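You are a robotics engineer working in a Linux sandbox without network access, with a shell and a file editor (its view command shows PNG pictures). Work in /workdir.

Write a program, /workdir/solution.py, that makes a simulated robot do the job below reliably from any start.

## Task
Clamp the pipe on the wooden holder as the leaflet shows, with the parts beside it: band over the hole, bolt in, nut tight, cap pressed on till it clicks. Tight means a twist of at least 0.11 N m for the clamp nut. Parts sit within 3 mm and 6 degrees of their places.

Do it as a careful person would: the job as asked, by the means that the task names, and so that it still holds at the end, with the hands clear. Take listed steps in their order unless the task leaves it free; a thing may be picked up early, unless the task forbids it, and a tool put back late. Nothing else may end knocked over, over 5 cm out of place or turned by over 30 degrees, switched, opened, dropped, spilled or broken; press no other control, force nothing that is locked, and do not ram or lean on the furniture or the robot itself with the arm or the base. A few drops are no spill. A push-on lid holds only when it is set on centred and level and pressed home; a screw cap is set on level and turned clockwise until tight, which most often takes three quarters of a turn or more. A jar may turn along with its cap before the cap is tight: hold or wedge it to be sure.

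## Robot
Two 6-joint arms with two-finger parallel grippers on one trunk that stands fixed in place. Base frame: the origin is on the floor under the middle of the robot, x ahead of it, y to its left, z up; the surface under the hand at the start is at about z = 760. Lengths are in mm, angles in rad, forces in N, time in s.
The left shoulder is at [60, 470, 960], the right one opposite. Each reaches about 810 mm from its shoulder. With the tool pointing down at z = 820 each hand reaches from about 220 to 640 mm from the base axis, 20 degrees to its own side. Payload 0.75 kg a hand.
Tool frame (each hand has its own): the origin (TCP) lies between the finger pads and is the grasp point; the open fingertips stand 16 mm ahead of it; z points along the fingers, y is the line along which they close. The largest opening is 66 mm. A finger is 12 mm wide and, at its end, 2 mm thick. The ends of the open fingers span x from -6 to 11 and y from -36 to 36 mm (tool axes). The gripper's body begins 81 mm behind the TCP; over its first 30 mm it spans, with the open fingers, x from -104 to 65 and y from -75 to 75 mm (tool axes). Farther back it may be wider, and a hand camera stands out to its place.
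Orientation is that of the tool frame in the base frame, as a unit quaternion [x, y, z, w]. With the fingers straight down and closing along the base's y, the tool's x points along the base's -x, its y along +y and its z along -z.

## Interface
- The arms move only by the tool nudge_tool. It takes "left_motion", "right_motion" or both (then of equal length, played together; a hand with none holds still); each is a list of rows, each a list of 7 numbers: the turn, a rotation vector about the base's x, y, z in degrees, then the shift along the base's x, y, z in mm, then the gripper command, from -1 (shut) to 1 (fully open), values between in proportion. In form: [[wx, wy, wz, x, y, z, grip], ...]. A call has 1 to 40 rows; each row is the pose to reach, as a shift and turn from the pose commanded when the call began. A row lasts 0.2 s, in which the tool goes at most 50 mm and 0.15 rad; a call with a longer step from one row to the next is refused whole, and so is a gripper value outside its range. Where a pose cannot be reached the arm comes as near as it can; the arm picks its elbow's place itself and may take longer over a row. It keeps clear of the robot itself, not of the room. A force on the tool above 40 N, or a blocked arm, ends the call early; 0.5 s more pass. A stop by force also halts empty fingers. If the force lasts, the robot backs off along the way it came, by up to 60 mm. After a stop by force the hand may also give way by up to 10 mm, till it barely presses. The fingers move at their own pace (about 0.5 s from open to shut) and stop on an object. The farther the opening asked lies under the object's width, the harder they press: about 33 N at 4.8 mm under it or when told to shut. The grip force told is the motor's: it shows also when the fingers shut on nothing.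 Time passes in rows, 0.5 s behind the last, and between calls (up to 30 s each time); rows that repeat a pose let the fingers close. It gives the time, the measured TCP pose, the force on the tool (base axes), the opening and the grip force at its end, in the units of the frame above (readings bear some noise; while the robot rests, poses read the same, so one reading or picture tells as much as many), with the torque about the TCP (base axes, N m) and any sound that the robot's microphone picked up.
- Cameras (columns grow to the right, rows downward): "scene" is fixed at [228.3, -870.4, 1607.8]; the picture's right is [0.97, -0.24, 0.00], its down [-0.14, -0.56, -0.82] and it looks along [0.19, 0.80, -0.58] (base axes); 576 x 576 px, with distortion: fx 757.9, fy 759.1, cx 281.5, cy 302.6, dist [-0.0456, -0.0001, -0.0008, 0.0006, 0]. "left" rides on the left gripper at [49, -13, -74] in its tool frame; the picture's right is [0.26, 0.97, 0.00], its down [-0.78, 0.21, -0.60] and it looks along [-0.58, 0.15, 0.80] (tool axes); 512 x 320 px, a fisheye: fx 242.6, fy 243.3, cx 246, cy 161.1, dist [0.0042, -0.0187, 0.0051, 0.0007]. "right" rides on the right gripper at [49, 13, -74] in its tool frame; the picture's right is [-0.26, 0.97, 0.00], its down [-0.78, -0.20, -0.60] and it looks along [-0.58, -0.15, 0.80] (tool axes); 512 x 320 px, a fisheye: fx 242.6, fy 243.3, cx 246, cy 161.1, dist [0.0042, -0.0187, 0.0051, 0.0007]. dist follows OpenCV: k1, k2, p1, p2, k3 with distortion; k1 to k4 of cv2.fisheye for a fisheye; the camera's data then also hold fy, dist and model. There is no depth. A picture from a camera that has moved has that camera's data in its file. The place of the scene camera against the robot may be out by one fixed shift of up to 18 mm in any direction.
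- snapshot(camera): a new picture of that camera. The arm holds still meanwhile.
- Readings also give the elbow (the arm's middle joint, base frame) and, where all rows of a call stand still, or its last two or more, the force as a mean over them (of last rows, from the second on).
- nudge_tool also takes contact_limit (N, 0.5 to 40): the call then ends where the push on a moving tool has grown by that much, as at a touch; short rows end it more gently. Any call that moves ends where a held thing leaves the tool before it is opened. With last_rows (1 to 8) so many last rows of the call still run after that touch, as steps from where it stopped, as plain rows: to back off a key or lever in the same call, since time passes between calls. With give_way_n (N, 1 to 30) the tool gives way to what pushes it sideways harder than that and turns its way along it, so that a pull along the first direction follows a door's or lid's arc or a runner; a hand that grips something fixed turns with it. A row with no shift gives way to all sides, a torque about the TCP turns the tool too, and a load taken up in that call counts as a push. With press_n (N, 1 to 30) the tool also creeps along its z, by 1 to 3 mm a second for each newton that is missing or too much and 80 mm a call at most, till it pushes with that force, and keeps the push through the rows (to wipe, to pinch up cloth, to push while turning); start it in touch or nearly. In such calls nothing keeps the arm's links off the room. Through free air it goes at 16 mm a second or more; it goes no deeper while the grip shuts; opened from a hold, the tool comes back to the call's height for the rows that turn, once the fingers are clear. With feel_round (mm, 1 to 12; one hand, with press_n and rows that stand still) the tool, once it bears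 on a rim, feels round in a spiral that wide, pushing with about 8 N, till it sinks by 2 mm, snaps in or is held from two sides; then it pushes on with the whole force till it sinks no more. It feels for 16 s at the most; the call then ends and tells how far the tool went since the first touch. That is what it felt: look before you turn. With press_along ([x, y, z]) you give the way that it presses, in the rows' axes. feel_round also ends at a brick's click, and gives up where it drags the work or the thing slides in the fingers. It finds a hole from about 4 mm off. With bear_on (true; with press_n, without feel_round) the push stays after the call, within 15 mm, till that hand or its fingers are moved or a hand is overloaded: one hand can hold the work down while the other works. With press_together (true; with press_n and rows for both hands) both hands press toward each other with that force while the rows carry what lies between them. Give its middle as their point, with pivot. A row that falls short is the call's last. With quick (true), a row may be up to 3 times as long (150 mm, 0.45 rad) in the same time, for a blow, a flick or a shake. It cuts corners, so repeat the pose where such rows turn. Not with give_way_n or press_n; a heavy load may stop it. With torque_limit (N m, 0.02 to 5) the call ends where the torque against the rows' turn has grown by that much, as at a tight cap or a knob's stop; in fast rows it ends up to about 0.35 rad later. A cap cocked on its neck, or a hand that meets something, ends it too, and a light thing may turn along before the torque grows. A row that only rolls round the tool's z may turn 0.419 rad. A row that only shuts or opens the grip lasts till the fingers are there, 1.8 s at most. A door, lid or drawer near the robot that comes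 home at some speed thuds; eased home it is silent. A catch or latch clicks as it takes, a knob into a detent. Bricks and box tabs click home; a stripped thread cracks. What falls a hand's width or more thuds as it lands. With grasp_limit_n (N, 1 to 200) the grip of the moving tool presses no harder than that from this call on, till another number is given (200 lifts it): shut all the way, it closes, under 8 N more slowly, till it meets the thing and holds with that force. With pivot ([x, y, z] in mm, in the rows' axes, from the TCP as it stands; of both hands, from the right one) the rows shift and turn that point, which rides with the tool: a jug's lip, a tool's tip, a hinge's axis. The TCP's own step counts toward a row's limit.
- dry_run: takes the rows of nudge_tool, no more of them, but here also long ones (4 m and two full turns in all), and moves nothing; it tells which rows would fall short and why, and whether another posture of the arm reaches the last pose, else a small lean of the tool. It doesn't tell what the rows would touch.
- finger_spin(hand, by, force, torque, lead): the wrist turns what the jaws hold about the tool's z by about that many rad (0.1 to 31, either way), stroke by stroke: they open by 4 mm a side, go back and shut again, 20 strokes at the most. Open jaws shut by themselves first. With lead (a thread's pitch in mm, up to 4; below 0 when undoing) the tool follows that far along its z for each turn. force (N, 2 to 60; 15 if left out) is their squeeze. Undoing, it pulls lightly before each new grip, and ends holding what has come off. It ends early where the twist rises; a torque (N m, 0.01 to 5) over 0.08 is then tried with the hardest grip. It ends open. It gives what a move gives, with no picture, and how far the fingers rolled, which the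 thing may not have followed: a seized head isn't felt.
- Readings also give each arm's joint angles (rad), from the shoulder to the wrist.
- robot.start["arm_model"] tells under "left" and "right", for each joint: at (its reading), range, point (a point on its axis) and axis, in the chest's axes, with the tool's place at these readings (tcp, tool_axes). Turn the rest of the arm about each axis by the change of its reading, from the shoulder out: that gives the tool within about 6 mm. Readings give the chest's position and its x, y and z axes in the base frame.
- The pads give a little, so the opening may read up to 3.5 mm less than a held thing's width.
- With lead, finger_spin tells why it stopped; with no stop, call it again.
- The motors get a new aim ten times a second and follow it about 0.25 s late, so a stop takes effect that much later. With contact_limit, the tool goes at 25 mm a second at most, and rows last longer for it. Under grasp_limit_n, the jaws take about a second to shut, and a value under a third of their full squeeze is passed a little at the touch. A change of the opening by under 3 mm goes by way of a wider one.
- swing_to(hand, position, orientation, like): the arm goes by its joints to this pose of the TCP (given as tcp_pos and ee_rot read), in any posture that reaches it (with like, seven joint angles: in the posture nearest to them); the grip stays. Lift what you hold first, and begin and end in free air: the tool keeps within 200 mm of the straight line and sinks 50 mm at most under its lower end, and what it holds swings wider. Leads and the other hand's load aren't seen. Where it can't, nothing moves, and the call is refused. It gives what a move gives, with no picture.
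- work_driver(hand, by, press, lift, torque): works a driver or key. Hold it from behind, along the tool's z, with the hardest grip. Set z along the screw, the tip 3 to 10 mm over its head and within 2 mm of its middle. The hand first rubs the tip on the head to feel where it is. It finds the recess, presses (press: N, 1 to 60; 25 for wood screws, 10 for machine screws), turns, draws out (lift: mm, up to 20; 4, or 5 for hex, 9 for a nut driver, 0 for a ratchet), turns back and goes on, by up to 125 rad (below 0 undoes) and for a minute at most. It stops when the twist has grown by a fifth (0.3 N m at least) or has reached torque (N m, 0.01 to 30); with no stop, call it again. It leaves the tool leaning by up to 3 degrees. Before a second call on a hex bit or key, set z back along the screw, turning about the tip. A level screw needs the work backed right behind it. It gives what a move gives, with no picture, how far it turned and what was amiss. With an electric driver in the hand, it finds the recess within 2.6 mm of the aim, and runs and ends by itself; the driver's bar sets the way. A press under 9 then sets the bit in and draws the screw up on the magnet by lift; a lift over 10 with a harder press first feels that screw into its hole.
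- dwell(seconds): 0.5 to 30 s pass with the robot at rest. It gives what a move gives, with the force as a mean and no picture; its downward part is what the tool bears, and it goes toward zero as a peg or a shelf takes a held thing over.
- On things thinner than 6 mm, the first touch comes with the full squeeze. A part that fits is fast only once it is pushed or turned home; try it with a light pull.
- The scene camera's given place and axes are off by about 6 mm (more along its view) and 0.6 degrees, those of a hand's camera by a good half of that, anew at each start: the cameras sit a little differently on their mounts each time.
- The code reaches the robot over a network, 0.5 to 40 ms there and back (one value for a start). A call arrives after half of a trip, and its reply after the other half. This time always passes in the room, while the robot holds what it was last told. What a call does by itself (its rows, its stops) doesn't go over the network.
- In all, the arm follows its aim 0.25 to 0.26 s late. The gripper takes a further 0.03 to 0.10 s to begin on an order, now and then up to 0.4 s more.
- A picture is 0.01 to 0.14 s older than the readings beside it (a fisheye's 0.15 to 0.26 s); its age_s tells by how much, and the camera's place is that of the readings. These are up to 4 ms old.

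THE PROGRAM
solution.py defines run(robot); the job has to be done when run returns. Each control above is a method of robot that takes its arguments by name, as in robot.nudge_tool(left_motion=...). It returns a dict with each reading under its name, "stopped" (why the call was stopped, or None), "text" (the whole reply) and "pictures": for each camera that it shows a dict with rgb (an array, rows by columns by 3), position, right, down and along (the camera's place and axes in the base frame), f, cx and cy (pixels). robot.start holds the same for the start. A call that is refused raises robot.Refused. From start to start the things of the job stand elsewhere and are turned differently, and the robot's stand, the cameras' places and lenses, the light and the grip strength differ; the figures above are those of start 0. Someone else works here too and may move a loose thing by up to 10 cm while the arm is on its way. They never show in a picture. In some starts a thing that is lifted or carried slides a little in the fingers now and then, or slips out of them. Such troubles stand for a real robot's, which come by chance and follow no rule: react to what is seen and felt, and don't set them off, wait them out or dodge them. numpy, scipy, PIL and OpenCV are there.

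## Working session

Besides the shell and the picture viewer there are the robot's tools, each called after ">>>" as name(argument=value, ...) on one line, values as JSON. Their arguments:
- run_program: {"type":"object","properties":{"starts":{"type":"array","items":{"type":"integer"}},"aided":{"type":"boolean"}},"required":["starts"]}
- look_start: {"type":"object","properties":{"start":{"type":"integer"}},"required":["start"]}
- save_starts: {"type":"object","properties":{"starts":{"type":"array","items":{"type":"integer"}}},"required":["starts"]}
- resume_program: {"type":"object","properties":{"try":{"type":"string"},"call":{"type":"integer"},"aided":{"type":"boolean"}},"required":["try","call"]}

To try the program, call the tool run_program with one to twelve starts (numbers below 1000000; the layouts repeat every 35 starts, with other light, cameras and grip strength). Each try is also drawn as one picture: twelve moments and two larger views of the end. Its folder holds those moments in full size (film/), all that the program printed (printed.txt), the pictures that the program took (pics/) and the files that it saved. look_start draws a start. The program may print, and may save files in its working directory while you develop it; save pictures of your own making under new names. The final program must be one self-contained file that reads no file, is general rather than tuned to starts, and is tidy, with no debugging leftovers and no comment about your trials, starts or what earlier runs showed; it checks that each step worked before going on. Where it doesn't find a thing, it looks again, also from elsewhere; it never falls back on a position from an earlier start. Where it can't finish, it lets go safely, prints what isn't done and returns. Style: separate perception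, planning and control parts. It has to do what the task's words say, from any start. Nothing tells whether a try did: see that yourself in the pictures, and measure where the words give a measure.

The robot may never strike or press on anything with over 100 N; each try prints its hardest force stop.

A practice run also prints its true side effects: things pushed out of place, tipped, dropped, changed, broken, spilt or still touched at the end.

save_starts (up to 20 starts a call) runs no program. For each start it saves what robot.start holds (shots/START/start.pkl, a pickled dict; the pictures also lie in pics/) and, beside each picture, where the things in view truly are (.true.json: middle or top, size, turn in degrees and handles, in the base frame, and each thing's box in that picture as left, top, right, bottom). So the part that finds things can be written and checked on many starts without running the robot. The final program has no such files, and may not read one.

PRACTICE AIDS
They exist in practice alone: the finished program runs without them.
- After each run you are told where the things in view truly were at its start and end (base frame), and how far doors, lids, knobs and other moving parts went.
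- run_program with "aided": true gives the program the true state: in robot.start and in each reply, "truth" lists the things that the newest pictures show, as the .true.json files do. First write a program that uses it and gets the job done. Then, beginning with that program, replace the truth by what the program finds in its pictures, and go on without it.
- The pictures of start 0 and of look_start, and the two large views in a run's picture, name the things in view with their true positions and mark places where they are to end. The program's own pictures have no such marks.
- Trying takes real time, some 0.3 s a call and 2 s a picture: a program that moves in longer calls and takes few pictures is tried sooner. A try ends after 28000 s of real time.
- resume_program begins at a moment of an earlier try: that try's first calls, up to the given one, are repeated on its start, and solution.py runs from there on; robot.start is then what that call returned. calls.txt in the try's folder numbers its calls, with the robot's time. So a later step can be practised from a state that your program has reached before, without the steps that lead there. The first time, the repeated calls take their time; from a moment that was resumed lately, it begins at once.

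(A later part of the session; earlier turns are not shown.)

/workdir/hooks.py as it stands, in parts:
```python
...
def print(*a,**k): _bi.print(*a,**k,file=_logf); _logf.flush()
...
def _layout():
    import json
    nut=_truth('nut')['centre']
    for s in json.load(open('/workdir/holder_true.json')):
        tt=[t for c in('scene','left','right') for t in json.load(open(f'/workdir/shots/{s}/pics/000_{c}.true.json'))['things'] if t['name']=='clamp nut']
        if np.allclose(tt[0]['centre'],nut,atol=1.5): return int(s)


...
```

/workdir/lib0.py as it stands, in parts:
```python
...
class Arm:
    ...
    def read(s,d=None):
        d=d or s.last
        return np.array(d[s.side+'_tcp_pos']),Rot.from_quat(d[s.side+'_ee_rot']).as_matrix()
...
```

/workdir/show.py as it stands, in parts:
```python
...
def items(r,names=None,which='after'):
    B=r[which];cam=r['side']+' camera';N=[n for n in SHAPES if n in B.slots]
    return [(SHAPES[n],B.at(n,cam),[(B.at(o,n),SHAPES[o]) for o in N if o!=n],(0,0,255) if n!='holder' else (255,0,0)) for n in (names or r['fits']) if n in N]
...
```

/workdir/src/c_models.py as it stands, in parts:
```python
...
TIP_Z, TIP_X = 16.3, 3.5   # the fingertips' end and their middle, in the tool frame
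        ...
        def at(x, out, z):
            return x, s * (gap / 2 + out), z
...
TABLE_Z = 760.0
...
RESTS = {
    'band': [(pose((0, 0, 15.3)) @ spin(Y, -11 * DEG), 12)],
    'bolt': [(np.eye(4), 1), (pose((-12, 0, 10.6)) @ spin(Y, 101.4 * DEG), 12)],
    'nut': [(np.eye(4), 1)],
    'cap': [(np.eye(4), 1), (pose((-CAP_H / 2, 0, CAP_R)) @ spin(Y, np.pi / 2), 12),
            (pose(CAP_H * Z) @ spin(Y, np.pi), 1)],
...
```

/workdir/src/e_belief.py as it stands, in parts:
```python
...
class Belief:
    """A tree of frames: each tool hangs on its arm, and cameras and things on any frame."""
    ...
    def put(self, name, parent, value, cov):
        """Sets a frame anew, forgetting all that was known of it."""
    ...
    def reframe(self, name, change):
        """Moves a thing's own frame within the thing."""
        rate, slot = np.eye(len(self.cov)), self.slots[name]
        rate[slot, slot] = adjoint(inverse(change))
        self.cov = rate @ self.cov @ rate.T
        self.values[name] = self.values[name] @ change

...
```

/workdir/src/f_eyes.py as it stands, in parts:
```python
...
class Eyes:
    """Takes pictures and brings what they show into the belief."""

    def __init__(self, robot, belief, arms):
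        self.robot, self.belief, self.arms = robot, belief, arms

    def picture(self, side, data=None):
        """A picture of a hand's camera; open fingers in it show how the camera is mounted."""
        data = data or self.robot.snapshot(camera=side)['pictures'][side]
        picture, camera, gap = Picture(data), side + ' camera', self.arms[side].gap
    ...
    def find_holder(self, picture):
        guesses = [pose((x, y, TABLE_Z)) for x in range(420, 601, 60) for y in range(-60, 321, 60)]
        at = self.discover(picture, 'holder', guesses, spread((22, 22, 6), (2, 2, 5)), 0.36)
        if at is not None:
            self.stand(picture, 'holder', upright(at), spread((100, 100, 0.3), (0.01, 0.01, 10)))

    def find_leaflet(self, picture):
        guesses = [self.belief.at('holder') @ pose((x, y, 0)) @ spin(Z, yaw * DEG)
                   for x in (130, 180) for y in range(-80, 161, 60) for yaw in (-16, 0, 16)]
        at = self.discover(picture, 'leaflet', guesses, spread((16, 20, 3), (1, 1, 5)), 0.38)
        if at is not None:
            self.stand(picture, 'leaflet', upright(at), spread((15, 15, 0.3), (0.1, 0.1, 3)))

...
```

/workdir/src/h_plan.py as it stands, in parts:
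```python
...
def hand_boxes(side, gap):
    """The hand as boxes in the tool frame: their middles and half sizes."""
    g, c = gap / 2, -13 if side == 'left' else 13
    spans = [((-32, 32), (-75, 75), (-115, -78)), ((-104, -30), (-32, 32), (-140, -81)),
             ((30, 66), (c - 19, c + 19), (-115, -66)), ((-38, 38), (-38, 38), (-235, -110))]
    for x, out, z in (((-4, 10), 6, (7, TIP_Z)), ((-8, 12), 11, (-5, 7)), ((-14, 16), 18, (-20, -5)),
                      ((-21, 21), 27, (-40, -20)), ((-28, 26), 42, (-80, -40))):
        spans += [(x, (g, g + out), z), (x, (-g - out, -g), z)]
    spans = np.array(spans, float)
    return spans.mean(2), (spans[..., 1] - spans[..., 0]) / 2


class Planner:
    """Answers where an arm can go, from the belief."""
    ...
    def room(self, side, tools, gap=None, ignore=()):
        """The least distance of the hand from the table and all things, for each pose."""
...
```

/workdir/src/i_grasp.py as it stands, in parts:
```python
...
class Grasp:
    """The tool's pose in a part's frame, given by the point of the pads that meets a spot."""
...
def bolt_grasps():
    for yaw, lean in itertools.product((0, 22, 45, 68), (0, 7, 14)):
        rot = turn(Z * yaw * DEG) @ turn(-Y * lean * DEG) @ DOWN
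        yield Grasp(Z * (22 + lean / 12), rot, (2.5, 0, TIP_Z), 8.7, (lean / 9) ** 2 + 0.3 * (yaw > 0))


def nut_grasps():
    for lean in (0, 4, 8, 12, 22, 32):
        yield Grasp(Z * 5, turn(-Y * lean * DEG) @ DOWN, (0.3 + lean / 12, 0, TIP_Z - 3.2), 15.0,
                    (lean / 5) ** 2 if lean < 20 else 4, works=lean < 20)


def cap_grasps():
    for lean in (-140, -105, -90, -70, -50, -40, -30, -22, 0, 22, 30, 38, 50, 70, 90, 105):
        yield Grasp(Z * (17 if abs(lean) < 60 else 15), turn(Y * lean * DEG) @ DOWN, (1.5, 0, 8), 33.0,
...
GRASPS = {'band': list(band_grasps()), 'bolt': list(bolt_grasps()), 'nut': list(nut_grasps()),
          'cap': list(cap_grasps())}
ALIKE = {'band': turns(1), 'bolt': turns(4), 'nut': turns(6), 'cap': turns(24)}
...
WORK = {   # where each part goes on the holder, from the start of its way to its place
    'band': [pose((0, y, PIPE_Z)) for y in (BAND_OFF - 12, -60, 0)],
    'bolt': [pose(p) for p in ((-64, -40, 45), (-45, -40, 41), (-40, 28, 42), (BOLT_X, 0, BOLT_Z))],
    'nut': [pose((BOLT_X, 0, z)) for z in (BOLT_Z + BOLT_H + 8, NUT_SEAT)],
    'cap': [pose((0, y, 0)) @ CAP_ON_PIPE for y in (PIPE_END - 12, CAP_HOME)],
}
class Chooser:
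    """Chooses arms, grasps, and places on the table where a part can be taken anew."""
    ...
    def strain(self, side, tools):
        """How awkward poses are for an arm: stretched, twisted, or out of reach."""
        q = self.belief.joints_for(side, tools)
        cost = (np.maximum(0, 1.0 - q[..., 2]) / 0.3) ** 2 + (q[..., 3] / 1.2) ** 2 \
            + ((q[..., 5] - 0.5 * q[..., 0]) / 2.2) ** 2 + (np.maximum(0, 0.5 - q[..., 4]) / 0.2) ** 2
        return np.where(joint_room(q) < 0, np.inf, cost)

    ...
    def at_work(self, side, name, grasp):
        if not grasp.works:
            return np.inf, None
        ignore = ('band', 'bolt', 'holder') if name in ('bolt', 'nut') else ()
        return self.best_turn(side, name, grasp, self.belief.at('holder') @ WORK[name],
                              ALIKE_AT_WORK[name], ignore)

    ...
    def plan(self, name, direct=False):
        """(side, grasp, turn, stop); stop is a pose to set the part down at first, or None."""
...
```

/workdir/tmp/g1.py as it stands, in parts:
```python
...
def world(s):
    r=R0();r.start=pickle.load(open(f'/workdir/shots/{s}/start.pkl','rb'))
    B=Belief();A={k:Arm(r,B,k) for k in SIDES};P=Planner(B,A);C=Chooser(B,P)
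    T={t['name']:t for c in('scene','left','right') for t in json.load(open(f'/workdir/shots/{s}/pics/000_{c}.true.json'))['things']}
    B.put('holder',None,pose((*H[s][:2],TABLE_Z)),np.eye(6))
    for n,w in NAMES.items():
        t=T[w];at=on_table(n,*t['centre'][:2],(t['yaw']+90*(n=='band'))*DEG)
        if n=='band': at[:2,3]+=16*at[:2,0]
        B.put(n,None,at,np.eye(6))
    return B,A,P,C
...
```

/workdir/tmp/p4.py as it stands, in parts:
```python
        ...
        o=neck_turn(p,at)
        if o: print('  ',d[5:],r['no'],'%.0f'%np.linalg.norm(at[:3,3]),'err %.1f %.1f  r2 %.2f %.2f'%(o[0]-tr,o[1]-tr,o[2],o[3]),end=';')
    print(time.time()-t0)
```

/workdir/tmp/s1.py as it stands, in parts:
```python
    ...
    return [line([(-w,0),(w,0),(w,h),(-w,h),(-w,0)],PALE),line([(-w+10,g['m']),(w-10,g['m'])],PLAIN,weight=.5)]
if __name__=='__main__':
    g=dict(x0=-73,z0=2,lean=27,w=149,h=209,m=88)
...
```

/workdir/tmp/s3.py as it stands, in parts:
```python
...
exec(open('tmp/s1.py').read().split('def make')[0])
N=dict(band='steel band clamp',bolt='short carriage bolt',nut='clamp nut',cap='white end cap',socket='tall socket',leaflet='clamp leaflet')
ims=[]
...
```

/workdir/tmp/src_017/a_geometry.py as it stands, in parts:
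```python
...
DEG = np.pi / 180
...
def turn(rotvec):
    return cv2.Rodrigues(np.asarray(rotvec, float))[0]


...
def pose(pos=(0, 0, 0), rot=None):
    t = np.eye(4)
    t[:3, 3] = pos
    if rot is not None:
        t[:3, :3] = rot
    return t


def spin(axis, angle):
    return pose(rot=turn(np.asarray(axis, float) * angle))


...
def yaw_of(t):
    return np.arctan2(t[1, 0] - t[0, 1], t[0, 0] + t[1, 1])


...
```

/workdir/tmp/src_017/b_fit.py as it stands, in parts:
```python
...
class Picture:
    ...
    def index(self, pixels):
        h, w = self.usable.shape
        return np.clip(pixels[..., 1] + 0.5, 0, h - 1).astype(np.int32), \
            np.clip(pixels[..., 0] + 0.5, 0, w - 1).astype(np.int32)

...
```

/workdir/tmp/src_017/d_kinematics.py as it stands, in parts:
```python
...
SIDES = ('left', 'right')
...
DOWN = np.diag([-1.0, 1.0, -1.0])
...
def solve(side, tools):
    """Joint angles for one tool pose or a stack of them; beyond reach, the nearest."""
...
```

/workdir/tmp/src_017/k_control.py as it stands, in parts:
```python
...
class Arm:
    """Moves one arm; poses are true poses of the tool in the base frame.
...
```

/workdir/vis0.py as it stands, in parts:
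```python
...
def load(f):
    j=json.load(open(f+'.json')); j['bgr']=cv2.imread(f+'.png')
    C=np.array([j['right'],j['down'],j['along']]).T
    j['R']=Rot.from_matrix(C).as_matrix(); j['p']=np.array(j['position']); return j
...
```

```bash
cd /workdir && cat > tmp/lf.py <<'EOF'
"""leaflet pose rel. holder for each layout from the left start picture -> leaflet_true.json"""
from dev import *
class R0: pass
H=json.load(open('/workdir/holder_true.json'));out={}
for s in H:
    r=R0();r.start=pickle.load(open(f'/workdir/shots/{s}/start.pkl','rb'))
    B=Belief();A={k:Arm(r,B,k) for k in SIDES};E=Eyes(None,B,A);t0=time.process_time()
    p=E.picture('left',r.start['pictures']['left']);E.find_holder(p);t1=time.process_time()
    if 'holder' not in B.known: print(s,'no holder');continue
    E.find_leaflet(p)
    T=[t for c in('scene','left','right') for t in json.load(open(f'/workdir/shots/{s}/pics/000_{c}.true.json'))['things'] if t['name']=='clamp leaflet']
    if 'leaflet' in B.known:
        a=B.at('leaflet','holder');out[s]=[*a[:2,3],yaw_of(a)]
        print(s,B.at('holder')[:2,3]-H[s][:2],a[:2,3],'%.0f'%(yaw_of(a)/DEG),T and (np.subtract(T[0]['centre'][:2],H[s][:2]),T[0]['yaw']+90),'%.1f %.1f'%(t1-t0,time.process_time()-t1),flush=True)
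    else: print(s,'no leaflet',T)
json.dump(out,open('leaflet_true.json','w'))
EOF
time ./py tmp/lf.py
```

```text
0 [-8.35  8.99] [175.98  26.39] 13 [] 1.4 0.6
1 [-2.15  3.75] [165.55 114.97] -4 (array([165.7, 115.3]), -4.0) 1.5 0.7
2 [-20.46  -2.34] [158.37  40.28] -9 (array([158.7,  40.3]), -9.0) 1.5 0.8
3 [-6.16  5.69] [189.45   5.26] 10 (array([189.7,   6.3]), 10.0) 1.5 0.8
4 [-16.51   4.56] [161.33 -11.93] 3 [] 1.1 0.6
5 [1.79 5.88] [164.16 -30.86] -1 (array([165.7, -28.7]), -1.0) 1.4 0.7
6 [ 3.16 16.79] [147.99 128.13] 9 (array([146.7, 128.3]), 9.0) 1.4 0.8
7 [ 8.69 15.76] [137.69 140.78] -4 (array([137.7, 140.3]), -4.0) 1.4 0.7
8 [-21.5   -6.41] [168.35  88.56] 20 (array([167.7,  89.3]), 20.0) 1.2 0.7
9 no leaflet [{'name': 'clamp leaflet', 'centre': [675.0, 219.0, 854.0], 'size': [300.0, 148.0, 187.0], 'yaw': -68.0, 'tilt': 0, 'foot_top_z': [760.0, 947.0], 'box': [351, 74, 549, 308]}, {'name': 'clamp leaflet', 'centre': [675.0, 219.0, 854.0], 'size': [300.0, 148.0, 187.0], 'yaw': -68.0, 'tilt': 0, 'foot_top_z': [760.0, 947.0], 'box': [161, 185, 332, 295]}, {'name': 'clamp leaflet', 'centre': [675.0, 219.0, 854.0], 'size': [300.0, 148.0, 187.0], 'yaw': -68.0, 'tilt': 0, 'foot_top_z': [760.0, 947.0], 'box': [402, 119, 465, 237]}]
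10 [-18.99 -18.87] [182.86  33.65] 17 (array([181.7,  35.3]), 18.0) 1.3 0.6
11 [-9.95 -0.23] [162.11 122.25] -2 (array([161.7, 122.3]), -1.0) 1.2 0.9
12 [-8.81 -1.07] [163.96  -0.22] 1 (array([163.7,   0.3]), 2.0) 1.3 0.8
13 [-4.88 -5.35] [189.5   47.79] -6 (array([189.7,  49.3]), -6.0) 1.8 0.8
14 [-6.06  4.13] [148.76  66.8 ] 12 (array([147.7,  67.3]), 12.0) 1.4 0.7
15 [-2.38 -5.86] [183.86  28.53] -0 (array([183.7,  29.3]), 0.0) 1.3 0.8
16 [-3.49 -5.61] [186.36  -5.54] -15 (array([186.7,  -4.7]), -15.0) 1.4 0.8
17 [-10.88  14.94] [116.54  66.72] -1 (array([116.7,  67.3]), 0.0) 1.4 0.7
18 no leaflet [{'name': 'clamp leaflet', 'centre': [629.0, 31.0, 854.0], 'size': [300.0, 148.0, 187.0], 'yaw': -90.0, 'tilt': 0, 'foot_top_z': [760.0, 947.0], 'box': [349, 141, 552, 379]}, {'name': 'clamp leaflet', 'centre': [629.0, 31.0, 854.0], 'size': [300.0, 148.0, 187.0], 'yaw': -90.0, 'tilt': 0, 'foot_top_z': [760.0, 947.0], 'box': [53, 147, 219, 284]}, {'name': 'clamp leaflet', 'centre': [629.0, 31.0, 854.0], 'size': [300.0, 148.0, 187.0], 'yaw': -90.0, 'tilt': 0, 'foot_top_z': [760.0, 947.0], 'box': [295, 156, 480, 313]}]
19 [-6.71  4.81] [170.29 101.94] 12 (array([168.7, 102.3]), 12.0) 1.3 0.8
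21 no leaflet [{'name': 'clamp leaflet', 'centre': [639.0, 128.0, 854.0], 'size': [300.0, 148.0, 187.0], 'yaw': -93.0, 'tilt': 0, 'foot_top_z': [760.0, 947.0], 'box': [-23, 231, 182, 485]}, {'name': 'clamp leaflet', 'centre': [639.0, 128.0, 854.0], 'size': [300.0, 148.0, 187.0], 'yaw': -93.0, 'tilt': 0, 'foot_top_z': [760.0, 947.0], 'box': [141, 183, 344, 317]}, {'name': 'clamp leaflet', 'centre': [639.0, 128.0, 854.0], 'size': [300.0, 148.0, 187.0], 'yaw': -93.0, 'tilt': 0, 'foot_top_z': [760.0, 947.0], 'box': [416, 64, 517, 130]}]
22 [-22.67  -3.58] [145.14  23.34] 4 (array([146.7,  26.3]), 5.0) 1.4 0.8
23 [-22.63 -14.08] [135.88 126.67] 16 (array([135.7, 127.3]), 17.0) 1.4 0.7
24 [-7.59 20.37] [166.62  48.77] 22 (array([165.7,  49.3]), 22.0) 1.4 0.7
25 [-8.12 -0.24] [149.77  13.41] -11 [] 1.3 0.6
26 [-15.96  -2.54] [177.09  77.4 ] 13 [] 1.4 0.6
27 [-12.23 -13.31] [166.38  61.54] -17 (array([165.7,  61.3]), -17.0) 1.3 0.8
28 no leaflet [{'name': 'clamp leaflet', 'centre': [587.0, 201.0, 854.0], 'size': [300.0, 148.0, 187.0], 'yaw': -93.0, 'tilt': 0, 'foot_top_z': [760.0, 947.0], 'box': [-24, 223, 178, 517]}, {'name': 'clamp leaflet', 'centre': [587.0, 201.0, 854.0], 'size': [300.0, 148.0, 187.0], 'yaw': -93.0, 'tilt': 0, 'foot_top_z': [760.0, 947.0], 'box': [159, 140, 353, 296]}, {'name': 'clamp leaflet', 'centre': [587.0, 201.0, 854.0], 'size': [300.0, 148.0, 187.0], 'yaw': -93.0, 'tilt': 0, 'foot_top_z': [760.0, 947.0], 'box': [424, 33, 518, 175]}]
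29 [-15.85   0.69] [180.67 -13.94] 12 [] 1.4 0.7
30 [-27.11 -19.61] [149.66  46.48] -12 (array([150.7,  47.3]), -12.0) 1.3 0.7
31 no holder
32 no leaflet [{'name': 'clamp leaflet', 'centre': [632.0, 165.0, 854.0], 'size': [300.0, 148.0, 187.0], 'yaw': -113.0, 'tilt': 0, 'foot_top_z': [760.0, 947.0], 'box': [-24, 232, 225, 476]}, {'name': 'clamp leaflet', 'centre': [632.0, 165.0, 854.0], 'size': [300.0, 148.0, 187.0], 'yaw': -113.0, 'tilt': 0, 'foot_top_z': [760.0, 947.0], 'box': [135, 156, 289, 289]}, {'name': 'clamp leaflet', 'centre': [632.0, 165.0, 854.0], 'size': [300.0, 148.0, 187.0], 'yaw': -113.0, 'tilt': 0, 'foot_top_z': [760.0, 947.0], 'box': [332, 165, 468, 260]}]
33 [-3.94  3.5 ] [136.99 126.92] 7 (array([136.7, 127.3]), 7.0) 1.3 0.7
34 [-14.78   0.93] [156.63 -72.52] -2 (array([156.7, -71.7]), -2.0) 1.5 0.9
real	1m11.975s
user	1m9.765s
sys	0m2.028s
```

```bash
cd /workdir && cat > tmp/g1.py <<'EOF'
import sys;sys.path.insert(0,'/workdir')
from dev import *
class R0: pass
H=json.load(open('/workdir/holder_true.json'));LF=json.load(open('/workdir/leaflet_true.json'))
NAMES={'band':'steel band clamp','bolt':'short carriage bolt','nut':'clamp nut','cap':'white end cap','socket':'tall socket'}
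def true_pose(n,t):
    at=pose((*t['centre'][:2],TABLE_Z))@spin(Z,(t['yaw']+90*(n in('band','leaflet')))*DEG)
    if n=='leaflet': return at
    at=at@RESTS[n][0][0]
    if n=='band': at[:2,3]+=16*at[:2,0]
    return at
def world(s):
    r=R0();r.start=pickle.load(open(f'/workdir/shots/{s}/start.pkl','rb'))
    B=Belief();A={k:Arm(r,B,k) for k in SIDES};P=Planner(B,A);C=Chooser(B,P)
    T={t['name']:t for c in('scene','left','right') for t in json.load(open(f'/workdir/shots/{s}/pics/000_{c}.true.json'))['things']}
    B.put('holder',None,pose((*H[s][:2],TABLE_Z)),np.eye(6))
    for n,w in NAMES.items(): B.put(n,None,true_pose(n,T[w]),np.eye(6))
    B.put('leaflet',None,true_pose('leaflet',T['clamp leaflet']) if 'clamp leaflet' in T else B.at('holder')@pose((*LF[s][:2],0))@spin(Z,LF[s][2]),np.eye(6))
    C.bare=lambda p:np.minimum(p[:,0]-(H[s][0]-200),p[:,1]+400)
    return B,A,P,C
if __name__=='__main__':
  for s in (sys.argv[1:] or H):
    B,A,P,C=world(s);o='%2s %s'%(s,np.round(H[s][:2]));t0=time.time()
    for n in('band','bolt','nut','cap'):
        o+=' |'
        for k in range(4):
            p=C.plan(n)
            if p is None: o+=' NONE';break
            side,g,al,stop=p;B.reframe(n,al);tool=B.at(n)@g.at
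            o+=' %s%d q%.2f'%(side[0],GRASPS[n].index(g),solve(side,tool)[2])
            if stop is None:
                c,al=C.at_work(side,n,g);o+=' w%.2f c%.1f'%(solve(side,B.at('holder')@WORK[n]@al@g.at)[:,2].min(),c)
                B.put(n,None,B.at('holder')@WORK[n][-1],np.eye(6));break
            o+=' >%s%s'%((stop[:2,3]-H[s][:2]).round().astype(int),'' if stop[2,2]>.9 else 'LYING' if stop[2,2]>-.5 else 'UP');B.put(n,None,stop,np.eye(6))
    print(o,'%.0fs'%(time.time()-t0),flush=True)
EOF
time (./py tmp/g1.py $(seq 0 16) > tmp/g1a.txt & ./py tmp/g1.py 17 18 19 $(seq 21 34) > tmp/g1b.txt; wait); cat tmp/g1a.txt tmp/g1b.txt
```

```text
 0 [517. 110.] | r22 q0.75 >[-150 -270] l44 q0.93 w0.74 c2.6 | l0 q1.17 w0.76 c0.7 | l0 q0.68 w0.94 c0.0 | r11 q0.98 w0.89 c2.0 1s
 1 [517. 110.] | r9 q0.88 >[-120 -240] l44 q1.06 w0.74 c2.6 | l2 q0.80 w1.10 c0.1 | l0 q1.14 w0.94 c0.0 | r11 q1.04 w0.89 c2.0 1s
 2 [517.  10.] | r14 q1.78 w0.53 c4.0 | NONE | l3 q0.98 w0.66 c1.3 | r11 q1.14 w1.09 c1.9 1s
 3 [517. 110.] | r14 q0.95 >[-150 -270] l44 q0.93 w0.74 c2.6 | r0 q0.96 >[-180 -120] l0 q1.00 w0.76 c0.7 | l0 q1.54 w0.94 c0.0 | r11 q1.09 w0.89 c2.0 1s
 4 [567. 210.] | r49 q0.85 >[-150 -150] l39 q1.68 w0.66 c2.8 | l0 q1.56 w0.99 c0.0 | l3 q1.75 >[-150    0] l0 q1.70 w1.07 c0.0 | l4 q0.92 >[-187   12]LYING l2 q1.80 w1.09 c0.8 2s
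 5 [467.  10.] | r14 q1.71 w0.99 c1.5 | r11 q1.62 w0.74 c3.3 | r2 q1.93 w0.69 c1.1 | r11 q1.15 w1.20 c2.1 1s
 6 [467. -40.] | r12 q1.07 w1.07 c1.3 | r7 q1.87 w0.90 c0.1 | NONE | r10 q0.98 w1.56 c2.6 1s
 7 [467.  10.] | r14 q1.25 w0.99 c1.5 | l8 q1.01 w0.85 c0.3 | l1 q1.44 w0.70 c1.0 | r11 q1.26 w1.20 c2.1 0s
 8 [467.  60.] | r20 q0.73 w0.89 c1.9 | l1 q1.20 w0.90 c0.2 | r0 q1.09 >[-180  -90] l0 q1.06 w0.95 c0.0 | r11 q1.04 w1.22 c2.1 0s
 9 [517. 110.] | r10 q0.71 >[-120 -240] l44 q1.06 w0.74 c2.6 | l2 q0.88 w1.10 c0.1 | l0 q1.39 w0.94 c0.0 | r11 q0.94 w0.89 c2.0 1s
10 [517. 110.] | r14 q1.02 >[ -30 -210] l44 q0.87 w0.74 c2.6 | l0 q1.01 w0.76 c0.7 | r0 q1.32 >[-180 -120] l0 q1.02 w0.94 c0.0 | r11 q0.98 w0.89 c2.0 1s
11 [517. 210.] | l33 q0.81 w0.88 c1.4 | l0 q1.71 w1.29 c0.0 | l0 q1.35 w1.36 c0.0 | r11 q1.09 >[-136 -150]LYING l15 q1.09 w1.32 c1.1 1s
12 [517.  60.] | r27 q1.13 >[-150 -330] r22 q1.42 w0.70 c4.2 | r0 q1.65 >[-180 -120] l8 q1.04 w0.93 c0.1 | l1 q0.94 w0.74 c0.8 | r10 q1.05 w0.99 c2.2 1s
13 [467.  60.] | r20 q1.30 w0.89 c1.9 | r0 q1.19 >[-150  -90] l1 q1.03 w0.90 c0.2 | l0 q1.44 w0.95 c0.0 | r11 q0.94 w1.22 c2.1 1s
14 [517. 210.] | l35 q0.83 w1.11 c2.5 | l0 q1.34 w1.29 c0.0 | l0 q1.55 w1.36 c0.0 | l4 q1.07 >[-187  -48]LYING l2 q1.77 w1.07 c0.7 1s
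15 [467.  10.] | r12 q1.97 w0.79 c1.9 | l8 q1.26 w0.85 c0.3 | l1 q1.15 w0.70 c1.0 | r11 q1.69 w1.20 c2.1 0s
16 [517. 110.] | r14 q1.31 >[   0 -210] l44 q0.66 w0.74 c2.6 | l1 q0.94 w0.95 c0.1 | l0 q1.82 w0.94 c0.0 | r11 q1.14 w0.89 c2.0 1s
17 [517.  60.] | r22 q1.44 w0.70 c4.2 | l4 q1.25 w0.60 c1.9 | l1 q1.49 w0.74 c0.8 | r10 q1.04 w0.99 c2.2 0s
18 [467. 110.] | r29 q0.93 >[ -30 -210] l42 q1.10 w0.95 c1.5 | l0 q0.97 w1.08 c0.0 | l0 q1.74 w1.22 c0.0 | r11 q1.04 w1.00 c1.9 1s
19 [467.  10.] | r15 q1.55 w0.97 c1.5 | r8 q1.95 w0.75 c0.7 | r4 q1.58 >[-180   90] l1 q1.80 w0.70 c1.0 | r11 q1.41 w1.20 c2.1 1s
21 [517.  60.] | r22 q1.02 w0.70 c4.2 | l5 q0.79 w0.90 c0.3 | r0 q1.23 >[-180  -90] l1 q0.93 w0.74 c0.8 | r11 q1.30 w0.88 c1.9 1s
22 [517. 160.] | r15 q0.95 >[-120 -300] l42 q1.00 w0.83 c1.6 | l1 q0.85 w1.22 c0.0 | l0 q0.88 w1.18 c0.0 | r5 q1.00 w0.81 c1.7 1s
23 [517.  60.] | r22 q1.75 w0.70 c4.2 | l2 q1.16 w0.75 c2.3 | l1 q1.77 w0.74 c0.8 | r5 q1.15 w1.11 c1.5 0s
24 [517. 110.] | r48 q1.09 >[-150   30] l44 q1.93 w0.74 c2.6 | r0 q1.10 >[-180 -120] l0 q1.00 w0.76 c0.7 | l0 q1.02 w0.94 c0.0 | r11 q1.06 w0.89 c2.0 1s
25 [567. 160.] | r20 q0.64 >[-150 -330] l47 q0.72 w0.86 c3.4 | l1 q1.10 w0.92 c0.1 | l1 q1.73 w0.97 c0.0 | r5 q0.97 w0.86 c5.8 1s
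26 [517. 110.] | r20 q0.95 >[   0 -210] l44 q0.66 w0.74 c2.6 | l0 q1.04 w0.76 c0.7 | l0 q1.03 w0.94 c0.0 | r11 q1.10 w0.89 c2.0 1s
27 [517. 160.] | r20 q0.87 >[-150 -240] l38 q1.00 w0.84 c1.6 | l0 q1.60 w1.07 c0.0 | l0 q1.28 w1.18 c0.0 | r5 q1.14 w0.81 c1.7 1s
28 [467.  60.] | r20 q1.21 w0.89 c1.9 | r3 q1.15 >[-180  -30] l1 q1.47 w0.90 c0.2 | l0 q0.91 w0.95 c0.0 | r11 q1.21 w1.22 c2.1 1s
29 [517. 110.] | r14 q1.22 >[   0 -210] l44 q0.66 w0.74 c2.6 | l1 q0.74 w0.95 c0.1 | l0 q1.58 w0.94 c0.0 | r11 q1.15 w0.89 c2.0 1s
30 [517. 110.] | r9 q1.01 >[-150 -150] l44 q1.43 w0.74 c2.6 | l0 q1.54 w0.76 c0.7 | l0 q1.31 w0.94 c0.0 | r11 q1.12 w0.89 c2.0 1s
31 [467.  10.] | r14 q1.28 w0.99 c1.5 | r8 q2.19 w0.75 c0.7 | l1 q1.41 w0.70 c1.0 | r11 q1.70 w1.20 c2.1 0s
32 [467. 110.] | r9 q1.09 >[-150 -150] l39 q1.42 w0.93 c1.6 | l0 q1.43 w1.08 c0.0 | l0 q1.13 w1.22 c0.0 | r11 q1.09 w1.00 c1.9 2s
33 [467. -40.] | r8 q0.67 w1.02 c1.3 | r7 q1.85 w0.90 c0.1 | r0 q0.99 w0.81 c0.4 | r11 q1.21 w1.34 c2.1 0s
34 [517. 210.] | l33 q1.03 w0.88 c1.4 | l0 q1.61 w1.29 c0.0 | l0 q1.10 w1.36 c0.0 | l4 q0.98 >[-187  -48]LYING l2 q1.77 w1.07 c0.7 1s
real	0m17.740s
user	0m32.905s
sys	0m0.540s
```

```bash
cd /workdir && cat > tmp/g2.py <<'EOF'
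from tmp.g1 import *
for s in H:
    B,A,P,C=world(s)
    print('%2s'%s,np.round(H[s][:2]),*['%s %4d %4d %4d |'%(n,*B.at(n,'holder')[:2,3],yaw_of(B.at(n))/DEG) for n in ('band','bolt','nut','cap','socket','leaflet')])
EOF
./py tmp/g2.py
```

```text
 0 [517. 110.] band  138 -202   -6 | bolt -158  -79  -17 | nut  -82  -92   83 | cap -118 -168 -124 | socket -111   47 -107 | leaflet  175   26   13 |
 1 [517. 110.] band   34 -167  -26 | bolt  -69 -130   51 | nut  -92  -36  -29 | cap    0 -331 -159 | socket  -76   81  -64 | leaflet  165  115   -4 |
 2 [517.  10.] band   12 -221  -38 | bolt  -82  -78   64 | nut -160  -37 -119 | cap -148 -187 -124 | socket -135   26  -97 | leaflet  158   40   -9 |
 3 [517. 110.] band   48 -159   -6 | bolt  -74 -171   81 | nut  -80   74 -159 | cap  -19 -247  119 | socket -144   64  -74 | leaflet  189    6   10 |
 4 [567. 210.] band   40 -237    6 | bolt -131  -17   98 | nut  -79   53   39 | cap  -52 -233  130 | socket -118  105 -108 | leaflet  161  -11    2 |
 5 [467.  10.] band   33 -160  -20 | bolt  -78  -93  154 | nut -168 -144  -52 | cap  -50 -280  161 | socket  -82  -27  -80 | leaflet  165  -28   -1 |
 6 [467. -40.] band  117 -163    0 | bolt  -71 -165   85 | nut  -74   72 -132 | cap    6 -198   20 | socket -111   26 -106 | leaflet  146  128    9 |
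 7 [467.  10.] band  121 -173  -10 | bolt -117  -70  -99 | nut  -92   64  118 | cap  -78 -261   98 | socket -109  134 -119 | leaflet  137  140   -4 |
 8 [467.  60.] band  118 -143   12 | bolt  -93  -45   40 | nut  -38 -127  140 | cap   15 -334 -179 | socket -168   33  -64 | leaflet  167   89   20 |
 9 [517. 110.] band   49 -150   20 | bolt  -71 -124  129 | nut  -86   24  159 | cap  -37 -332    1 | socket  -72  122 -117 | leaflet  157  109   22 |
10 [517. 110.] band   53 -200    0 | bolt -159 -106  172 | nut -120 -193   75 | cap  -32 -311  112 | socket -139   20 -121 | leaflet  181   35   18 |
11 [517. 210.] band  -33 -181  -38 | bolt -159  -59   -4 | nut  -88  -87   89 | cap -149 -310  -91 | socket  -73   46 -112 | leaflet  161  122   -1 |
12 [517.  60.] band  -50 -194  -28 | bolt -154 -199  133 | nut -125  -62 -109 | cap  -13 -280    3 | socket -123    5 -119 | leaflet  163    0    2 |
13 [467.  60.] band   86 -202    5 | bolt  -16 -174  -51 | nut -130    4  -41 | cap  -87 -162  170 | socket -127   49  -76 | leaflet  189   49   -6 |
14 [517. 210.] band   33 -174  -19 | bolt -123 -120   -3 | nut -127  -75  102 | cap -152 -229  133 | socket  -76   95  -94 | leaflet  147   67   12 |
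15 [467.  10.] band  -26 -199  -23 | bolt -158  -45 -171 | nut -109    8  138 | cap -130 -330  -51 | socket -118  -95  -87 | leaflet  183   29    0 |
16 [517. 110.] band   32 -249    0 | bolt -157 -143   21 | nut -146   82 -121 | cap -107 -200   21 | socket  -72  147  -56 | leaflet  186   -4  -14 |
17 [517.  60.] band   82 -192  -23 | bolt  -73   25  140 | nut -117   57  134 | cap  -55 -163   12 | socket -123    0  -78 | leaflet  116   67    0 |
18 [467. 110.] band   47 -187    7 | bolt -118 -115  117 | nut -161    3 -154 | cap -143 -230 -113 | socket  -89   16  -72 | leaflet  161  -78    0 |
19 [467.  10.] band   67 -150  -26 | bolt -142 -138 -105 | nut  -51 -121 -139 | cap -151  -79  -14 | socket -136   -4  -80 | leaflet  168  102   12 |
21 [517.  60.] band   30 -174   29 | bolt  -83  -92 -152 | nut  -94 -148 -126 | cap -140 -305   25 | socket -123  -44  -85 | leaflet  121   68   -3 |
22 [517. 160.] band   79 -229  -24 | bolt -133 -188   55 | nut  -88 -124  -87 | cap  -41 -126  -29 | socket -124    5  -69 | leaflet  146   26    5 |
23 [517.  60.] band  -45 -159    3 | bolt -150  -87 -142 | nut -165   78  145 | cap   55 -214  -39 | socket  -81  -44  -60 | leaflet  135  127   17 |
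24 [517. 110.] band   82 -180   23 | bolt -100 -172  -40 | nut -117  -77  145 | cap -118 -230  -81 | socket -113  136 -105 | leaflet  165   49   22 |
25 [567. 160.] band   65 -243   -5 | bolt -134 -116  -49 | nut -148   47   74 | cap -137 -199  104 | socket -108   60 -104 | leaflet  149   13  -10 |
26 [517. 110.] band  100 -172  -20 | bolt -180 -114 -112 | nut  -92  -55   80 | cap -110 -251  -22 | socket -135   14  -91 | leaflet  177   77   12 |
27 [517. 160.] band   73 -183  -11 | bolt -160  -41 -167 | nut -172 -123  -63 | cap -111 -120   -9 | socket  -94  -61  -80 | leaflet  165   61  -17 |
28 [467.  60.] band   92 -148    0 | bolt  -51 -131  -40 | nut -121  -79   71 | cap -127 -238  -60 | socket -151   62 -113 | leaflet  119  141   -3 |
29 [517. 110.] band   32 -214    0 | bolt -141 -153  -29 | nut  -95   68   66 | cap  -96 -216  -40 | socket  -94  -56 -119 | leaflet  180  -13   11 |
30 [517. 110.] band   63 -229  -36 | bolt -110   42   91 | nut -161  -59   28 | cap  -77 -232   93 | socket -123  140  -85 | leaflet  150   47  -12 |
31 [467.  10.] band   68 -167   14 | bolt -113 -256   51 | nut -117   43 -156 | cap -144 -310  162 | socket -117   90 -107 | leaflet  146   79    3 |
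32 [467. 110.] band   79 -203  -14 | bolt -102  -24  -89 | nut  -83  -72  -72 | cap  -47 -189  -73 | socket  -79   31  -72 | leaflet  164   55  -23 |
33 [467. -40.] band  110  -98   32 | bolt -130 -101 -116 | nut -156   68   -8 | cap  -67 -215   68 | socket -123  -21  -68 | leaflet  136  127    7 |
34 [517. 210.] band   -5 -153  -10 | bolt -111  -38  -19 | nut  -93 -143   89 | cap -112 -341  -93 | socket  -81  153 -112 | leaflet  156  -71   -2 |
```

```bash
cd /workdir && cat > tmp/g3.py <<'EOF'
from tmp.g1 import *
B,A,P,C=world('6')
for side in SIDES:
  for gi,g in enumerate(GRASPS['nut']):
    tools=B.at('nut')@ALIKE['nut']@g.at
    print(side,gi,C.strain(side,tools),P.room(side,tools,g.opening,('nut','arm')),P.room(side,tools,21,('nut','arm')))
EOF
./py tmp/g3.py
```

```text
left 0 [0.7  0.13 0.01 0.35 1.14 1.73] [-6.9  -8.76 -8.2  -6.9  -8.76 -8.4 ] [-6.49 -6.9  -8.2  -6.49 -6.9  -8.39]
left 1 [0.74 0.14 0.02 0.37 1.18 1.77] [ -7.23  -8.76 -10.13  -6.56  -8.76  -6.16] [ -6.77  -6.76 -10.09  -6.19  -7.19  -6.15]
left 2 [0.79 0.15 0.03 0.4  1.56 1.99] [ -7.55  -8.76 -10.5   -6.58 -10.5   -5.23] [ -7.    -6.6  -10.31  -5.86 -10.5   -4.08]
left 3 [0.85 0.16 0.05 0.45 2.61 2.55] [ -7.84  -8.76 -10.5   -6.6  -10.5   -5.36] [ -7.2   -6.42 -10.31  -5.51 -10.5   -4.18]
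left 4 [1.04 0.27 0.2  0.68  inf  inf] [ -9.46  -8.76 -10.5   -6.63 -10.5   -5.98] [ -7.53  -5.91 -10.31  -4.54 -10.5   -5.57]
left 5 [1.28 1.32 0.58 1.24  inf  inf] [-14.    -8.76 -10.5   -6.63 -10.5  -12.85] [-14.    -5.3  -10.31  -4.34 -10.5  -12.85]
right 0 [inf inf inf inf inf inf] [-6.9  -8.76 -8.2  -6.9  -8.76 -8.4 ] [-6.49 -6.9  -8.2  -6.49 -6.9  -8.39]
right 1 [ inf  inf  inf 1.2  2.25  inf] [ -7.23  -8.76 -10.13  -6.56  -8.76  -6.16] [ -6.77  -6.76 -10.09  -6.19  -7.19  -6.15]
right 2 [ inf  inf 1.79 0.29 1.32  inf] [ -7.55  -8.76 -10.5   -6.58 -10.5   -5.23] [ -7.    -6.6  -10.31  -5.86 -10.5   -4.08]
right 3 [ inf  inf 1.29 0.03 0.85  inf] [ -7.84  -8.76 -10.5   -6.6  -10.5   -5.36] [ -7.2   -6.42 -10.31  -5.51 -10.5   -4.18]
right 4 [ inf  inf 0.72 0.02 0.65  inf] [ -9.46  -8.76 -10.5   -6.63 -10.5   -7.05] [ -8.86  -5.91 -10.31  -4.54 -10.5   -7.05]
right 5 [ inf  inf 0.65 0.41 0.98  inf] [-14.    -8.76 -10.5   -6.63 -10.5  -14.  ] [-14.    -5.3  -10.31  -4.34 -10.5  -14.  ]
```

```bash
cd /workdir && python3 - <<'EOF'
import re
p='src/h_plan.py';s=open(p).read()
old=s[s.index("    for x, out, z in (((-4, 10)"):s.index("    spans = np.array(spans, float)")]
new='''    for x, (inner, outer), z in (
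            ((-4, 10), (0, 6), (7, TIP_Z)), ((-7.5, 12), (0, 11), (-3, 7)), ((-14, 16), (0, 18), (-20, -3)),
            ((-21, 21), (2, 26), (-38, -20)), ((-26, 21), (4, 16), (-54, -38)),
            ((-11, 25), (16, 37), (-54, -38)), ((-28, 26), (5, 44), (-80, -54))):
        spans += [(x, (g + inner, g + outer), z), (x, (-g - outer, -g - inner), z)]
'''
s=s.replace(old,new);open(p,'w').write(s)
p='src/i_grasp.py';s=open(p).read()
s=s.replace("itertools.product((0, 22, 45, 68), (0, 7, 14))","itertools.product((0, 22, 45, 68), (0, 7, 14, 21))")
s=s.replace('''                    (lean / 5) ** 2 if lean < 20 else 4, works=lean < 20)
''','''                    (lean / 5) ** 2 if lean < 20 else 4, works=lean < 20)
    for askew, lean in itertools.product((-20, 20), (0, 12)):
        yield Grasp(Z * 5, turn(Z * askew * DEG) @ turn(-Y * lean * DEG) @ DOWN,
                    (1.5 + lean / 12, 0, TIP_Z - 3.2), 15.5, 5, works=False)
''')
open(p,'w').write(s)
EOF
./py tmp/g3.py | head -12; ./py tmp/g1.py 2 6 5 19 25
```

```text
left 0 [0.7  0.13 0.01 0.35 1.14 1.73] [-6.9  -8.76 -8.23 -6.9  -8.76 -4.65] [-6.49 -6.9  -4.97 -6.49 -6.9  -3.62]
left 1 [0.74 0.14 0.02 0.37 1.18 1.77] [-7.23 -8.76 -9.31 -6.56 -8.76 -5.04] [-6.77 -6.76 -5.31 -6.19 -7.02 -3.93]
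left 2 [0.79 0.15 0.03 0.4  1.56 1.99] [-7.55 -8.76 -9.31 -6.58 -9.63 -5.23] [-7.   -6.6  -5.31 -5.86 -8.41 -4.08]
left 3 [0.85 0.16 0.05 0.45 2.61 2.55] [ -7.84  -8.76  -9.31  -6.6  -10.5   -5.36] [-7.2  -6.42 -5.31 -5.51 -8.6  -4.18]
left 4 [1.04 0.27 0.2  0.68  inf  inf] [ -8.46  -8.76  -9.31  -6.63 -10.5   -5.98] [-7.53 -5.91 -5.31 -4.54 -8.6  -5.57]
left 5 [1.28 1.32 0.58 1.24  inf  inf] [-14.    -8.76  -9.31  -6.63 -11.11 -12.85] [-13.65  -5.3   -5.31  -4.34  -8.62 -12.85]
left 6 [0.99 0.27 0.   0.19 0.82 2.17] [-6.13 -9.   -5.55 -4.95 -9.   -5.55] [-6.13 -6.9  -2.87 -4.95 -6.9  -4.25]
left 7 [1.13 0.36 0.01 0.28 1.61 3.49] [-7.14 -9.   -4.59 -3.35 -9.   -6.12] [-7.14 -7.92 -1.56 -3.35 -8.65 -4.89]
left 8 [0.46 0.04 0.07 0.56  inf 1.33] [-6.9  -6.9  -0.13 -6.9  -8.65 -1.3 ] [-6.48 -6.9   0.71 -6.31 -6.9  -0.75]
left 9 [0.59 0.04 0.15 0.86  inf 1.63] [-7.69 -6.01 -1.5  -7.47 -8.68 -1.74] [-7.69 -5.2  -1.5  -6.73 -8.65 -1.25]
right 0 [inf inf inf inf inf inf] [-6.9  -8.76 -8.23 -6.9  -8.76 -4.65] [-6.49 -6.9  -4.97 -6.49 -6.9  -3.62]
right 1 [ inf  inf  inf 1.2  2.25  inf] [-7.23 -8.76 -9.31 -6.56 -8.76 -5.04] [-6.77 -6.76 -5.31 -6.19 -7.02 -3.93]
 2 [517.  10.] | r14 q1.78 w0.53 c4.0 | r11 q1.48 w0.70 c1.0 | l3 q0.99 w0.66 c1.3 | r11 q1.14 w1.09 c1.9 1s
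 6 [467. -40.] | r12 q1.07 w1.07 c1.3 | r9 q1.87 w0.90 c0.1 | NONE | r10 q0.98 w1.56 c2.6 1s
 5 [467.  10.] | r14 q1.71 w0.99 c1.5 | r14 q1.62 w0.74 c3.3 | r2 q1.93 w0.69 c1.1 | r11 q1.15 w1.20 c2.1 1s
19 [467.  10.] | r15 q1.55 w0.97 c1.5 | r10 q1.95 w0.75 c0.7 | r7 q1.55 >[-180   60] l1 q1.68 w0.70 c1.0 | r11 q1.41 w1.20 c2.1 1s
25 [567. 160.] | r20 q0.64 >[-150 -330] l47 q0.72 w0.86 c3.4 | l1 q1.10 w0.92 c0.1 | l0 q1.68 w0.84 c0.3 | r5 q0.97 w0.86 c6.0 2s
```

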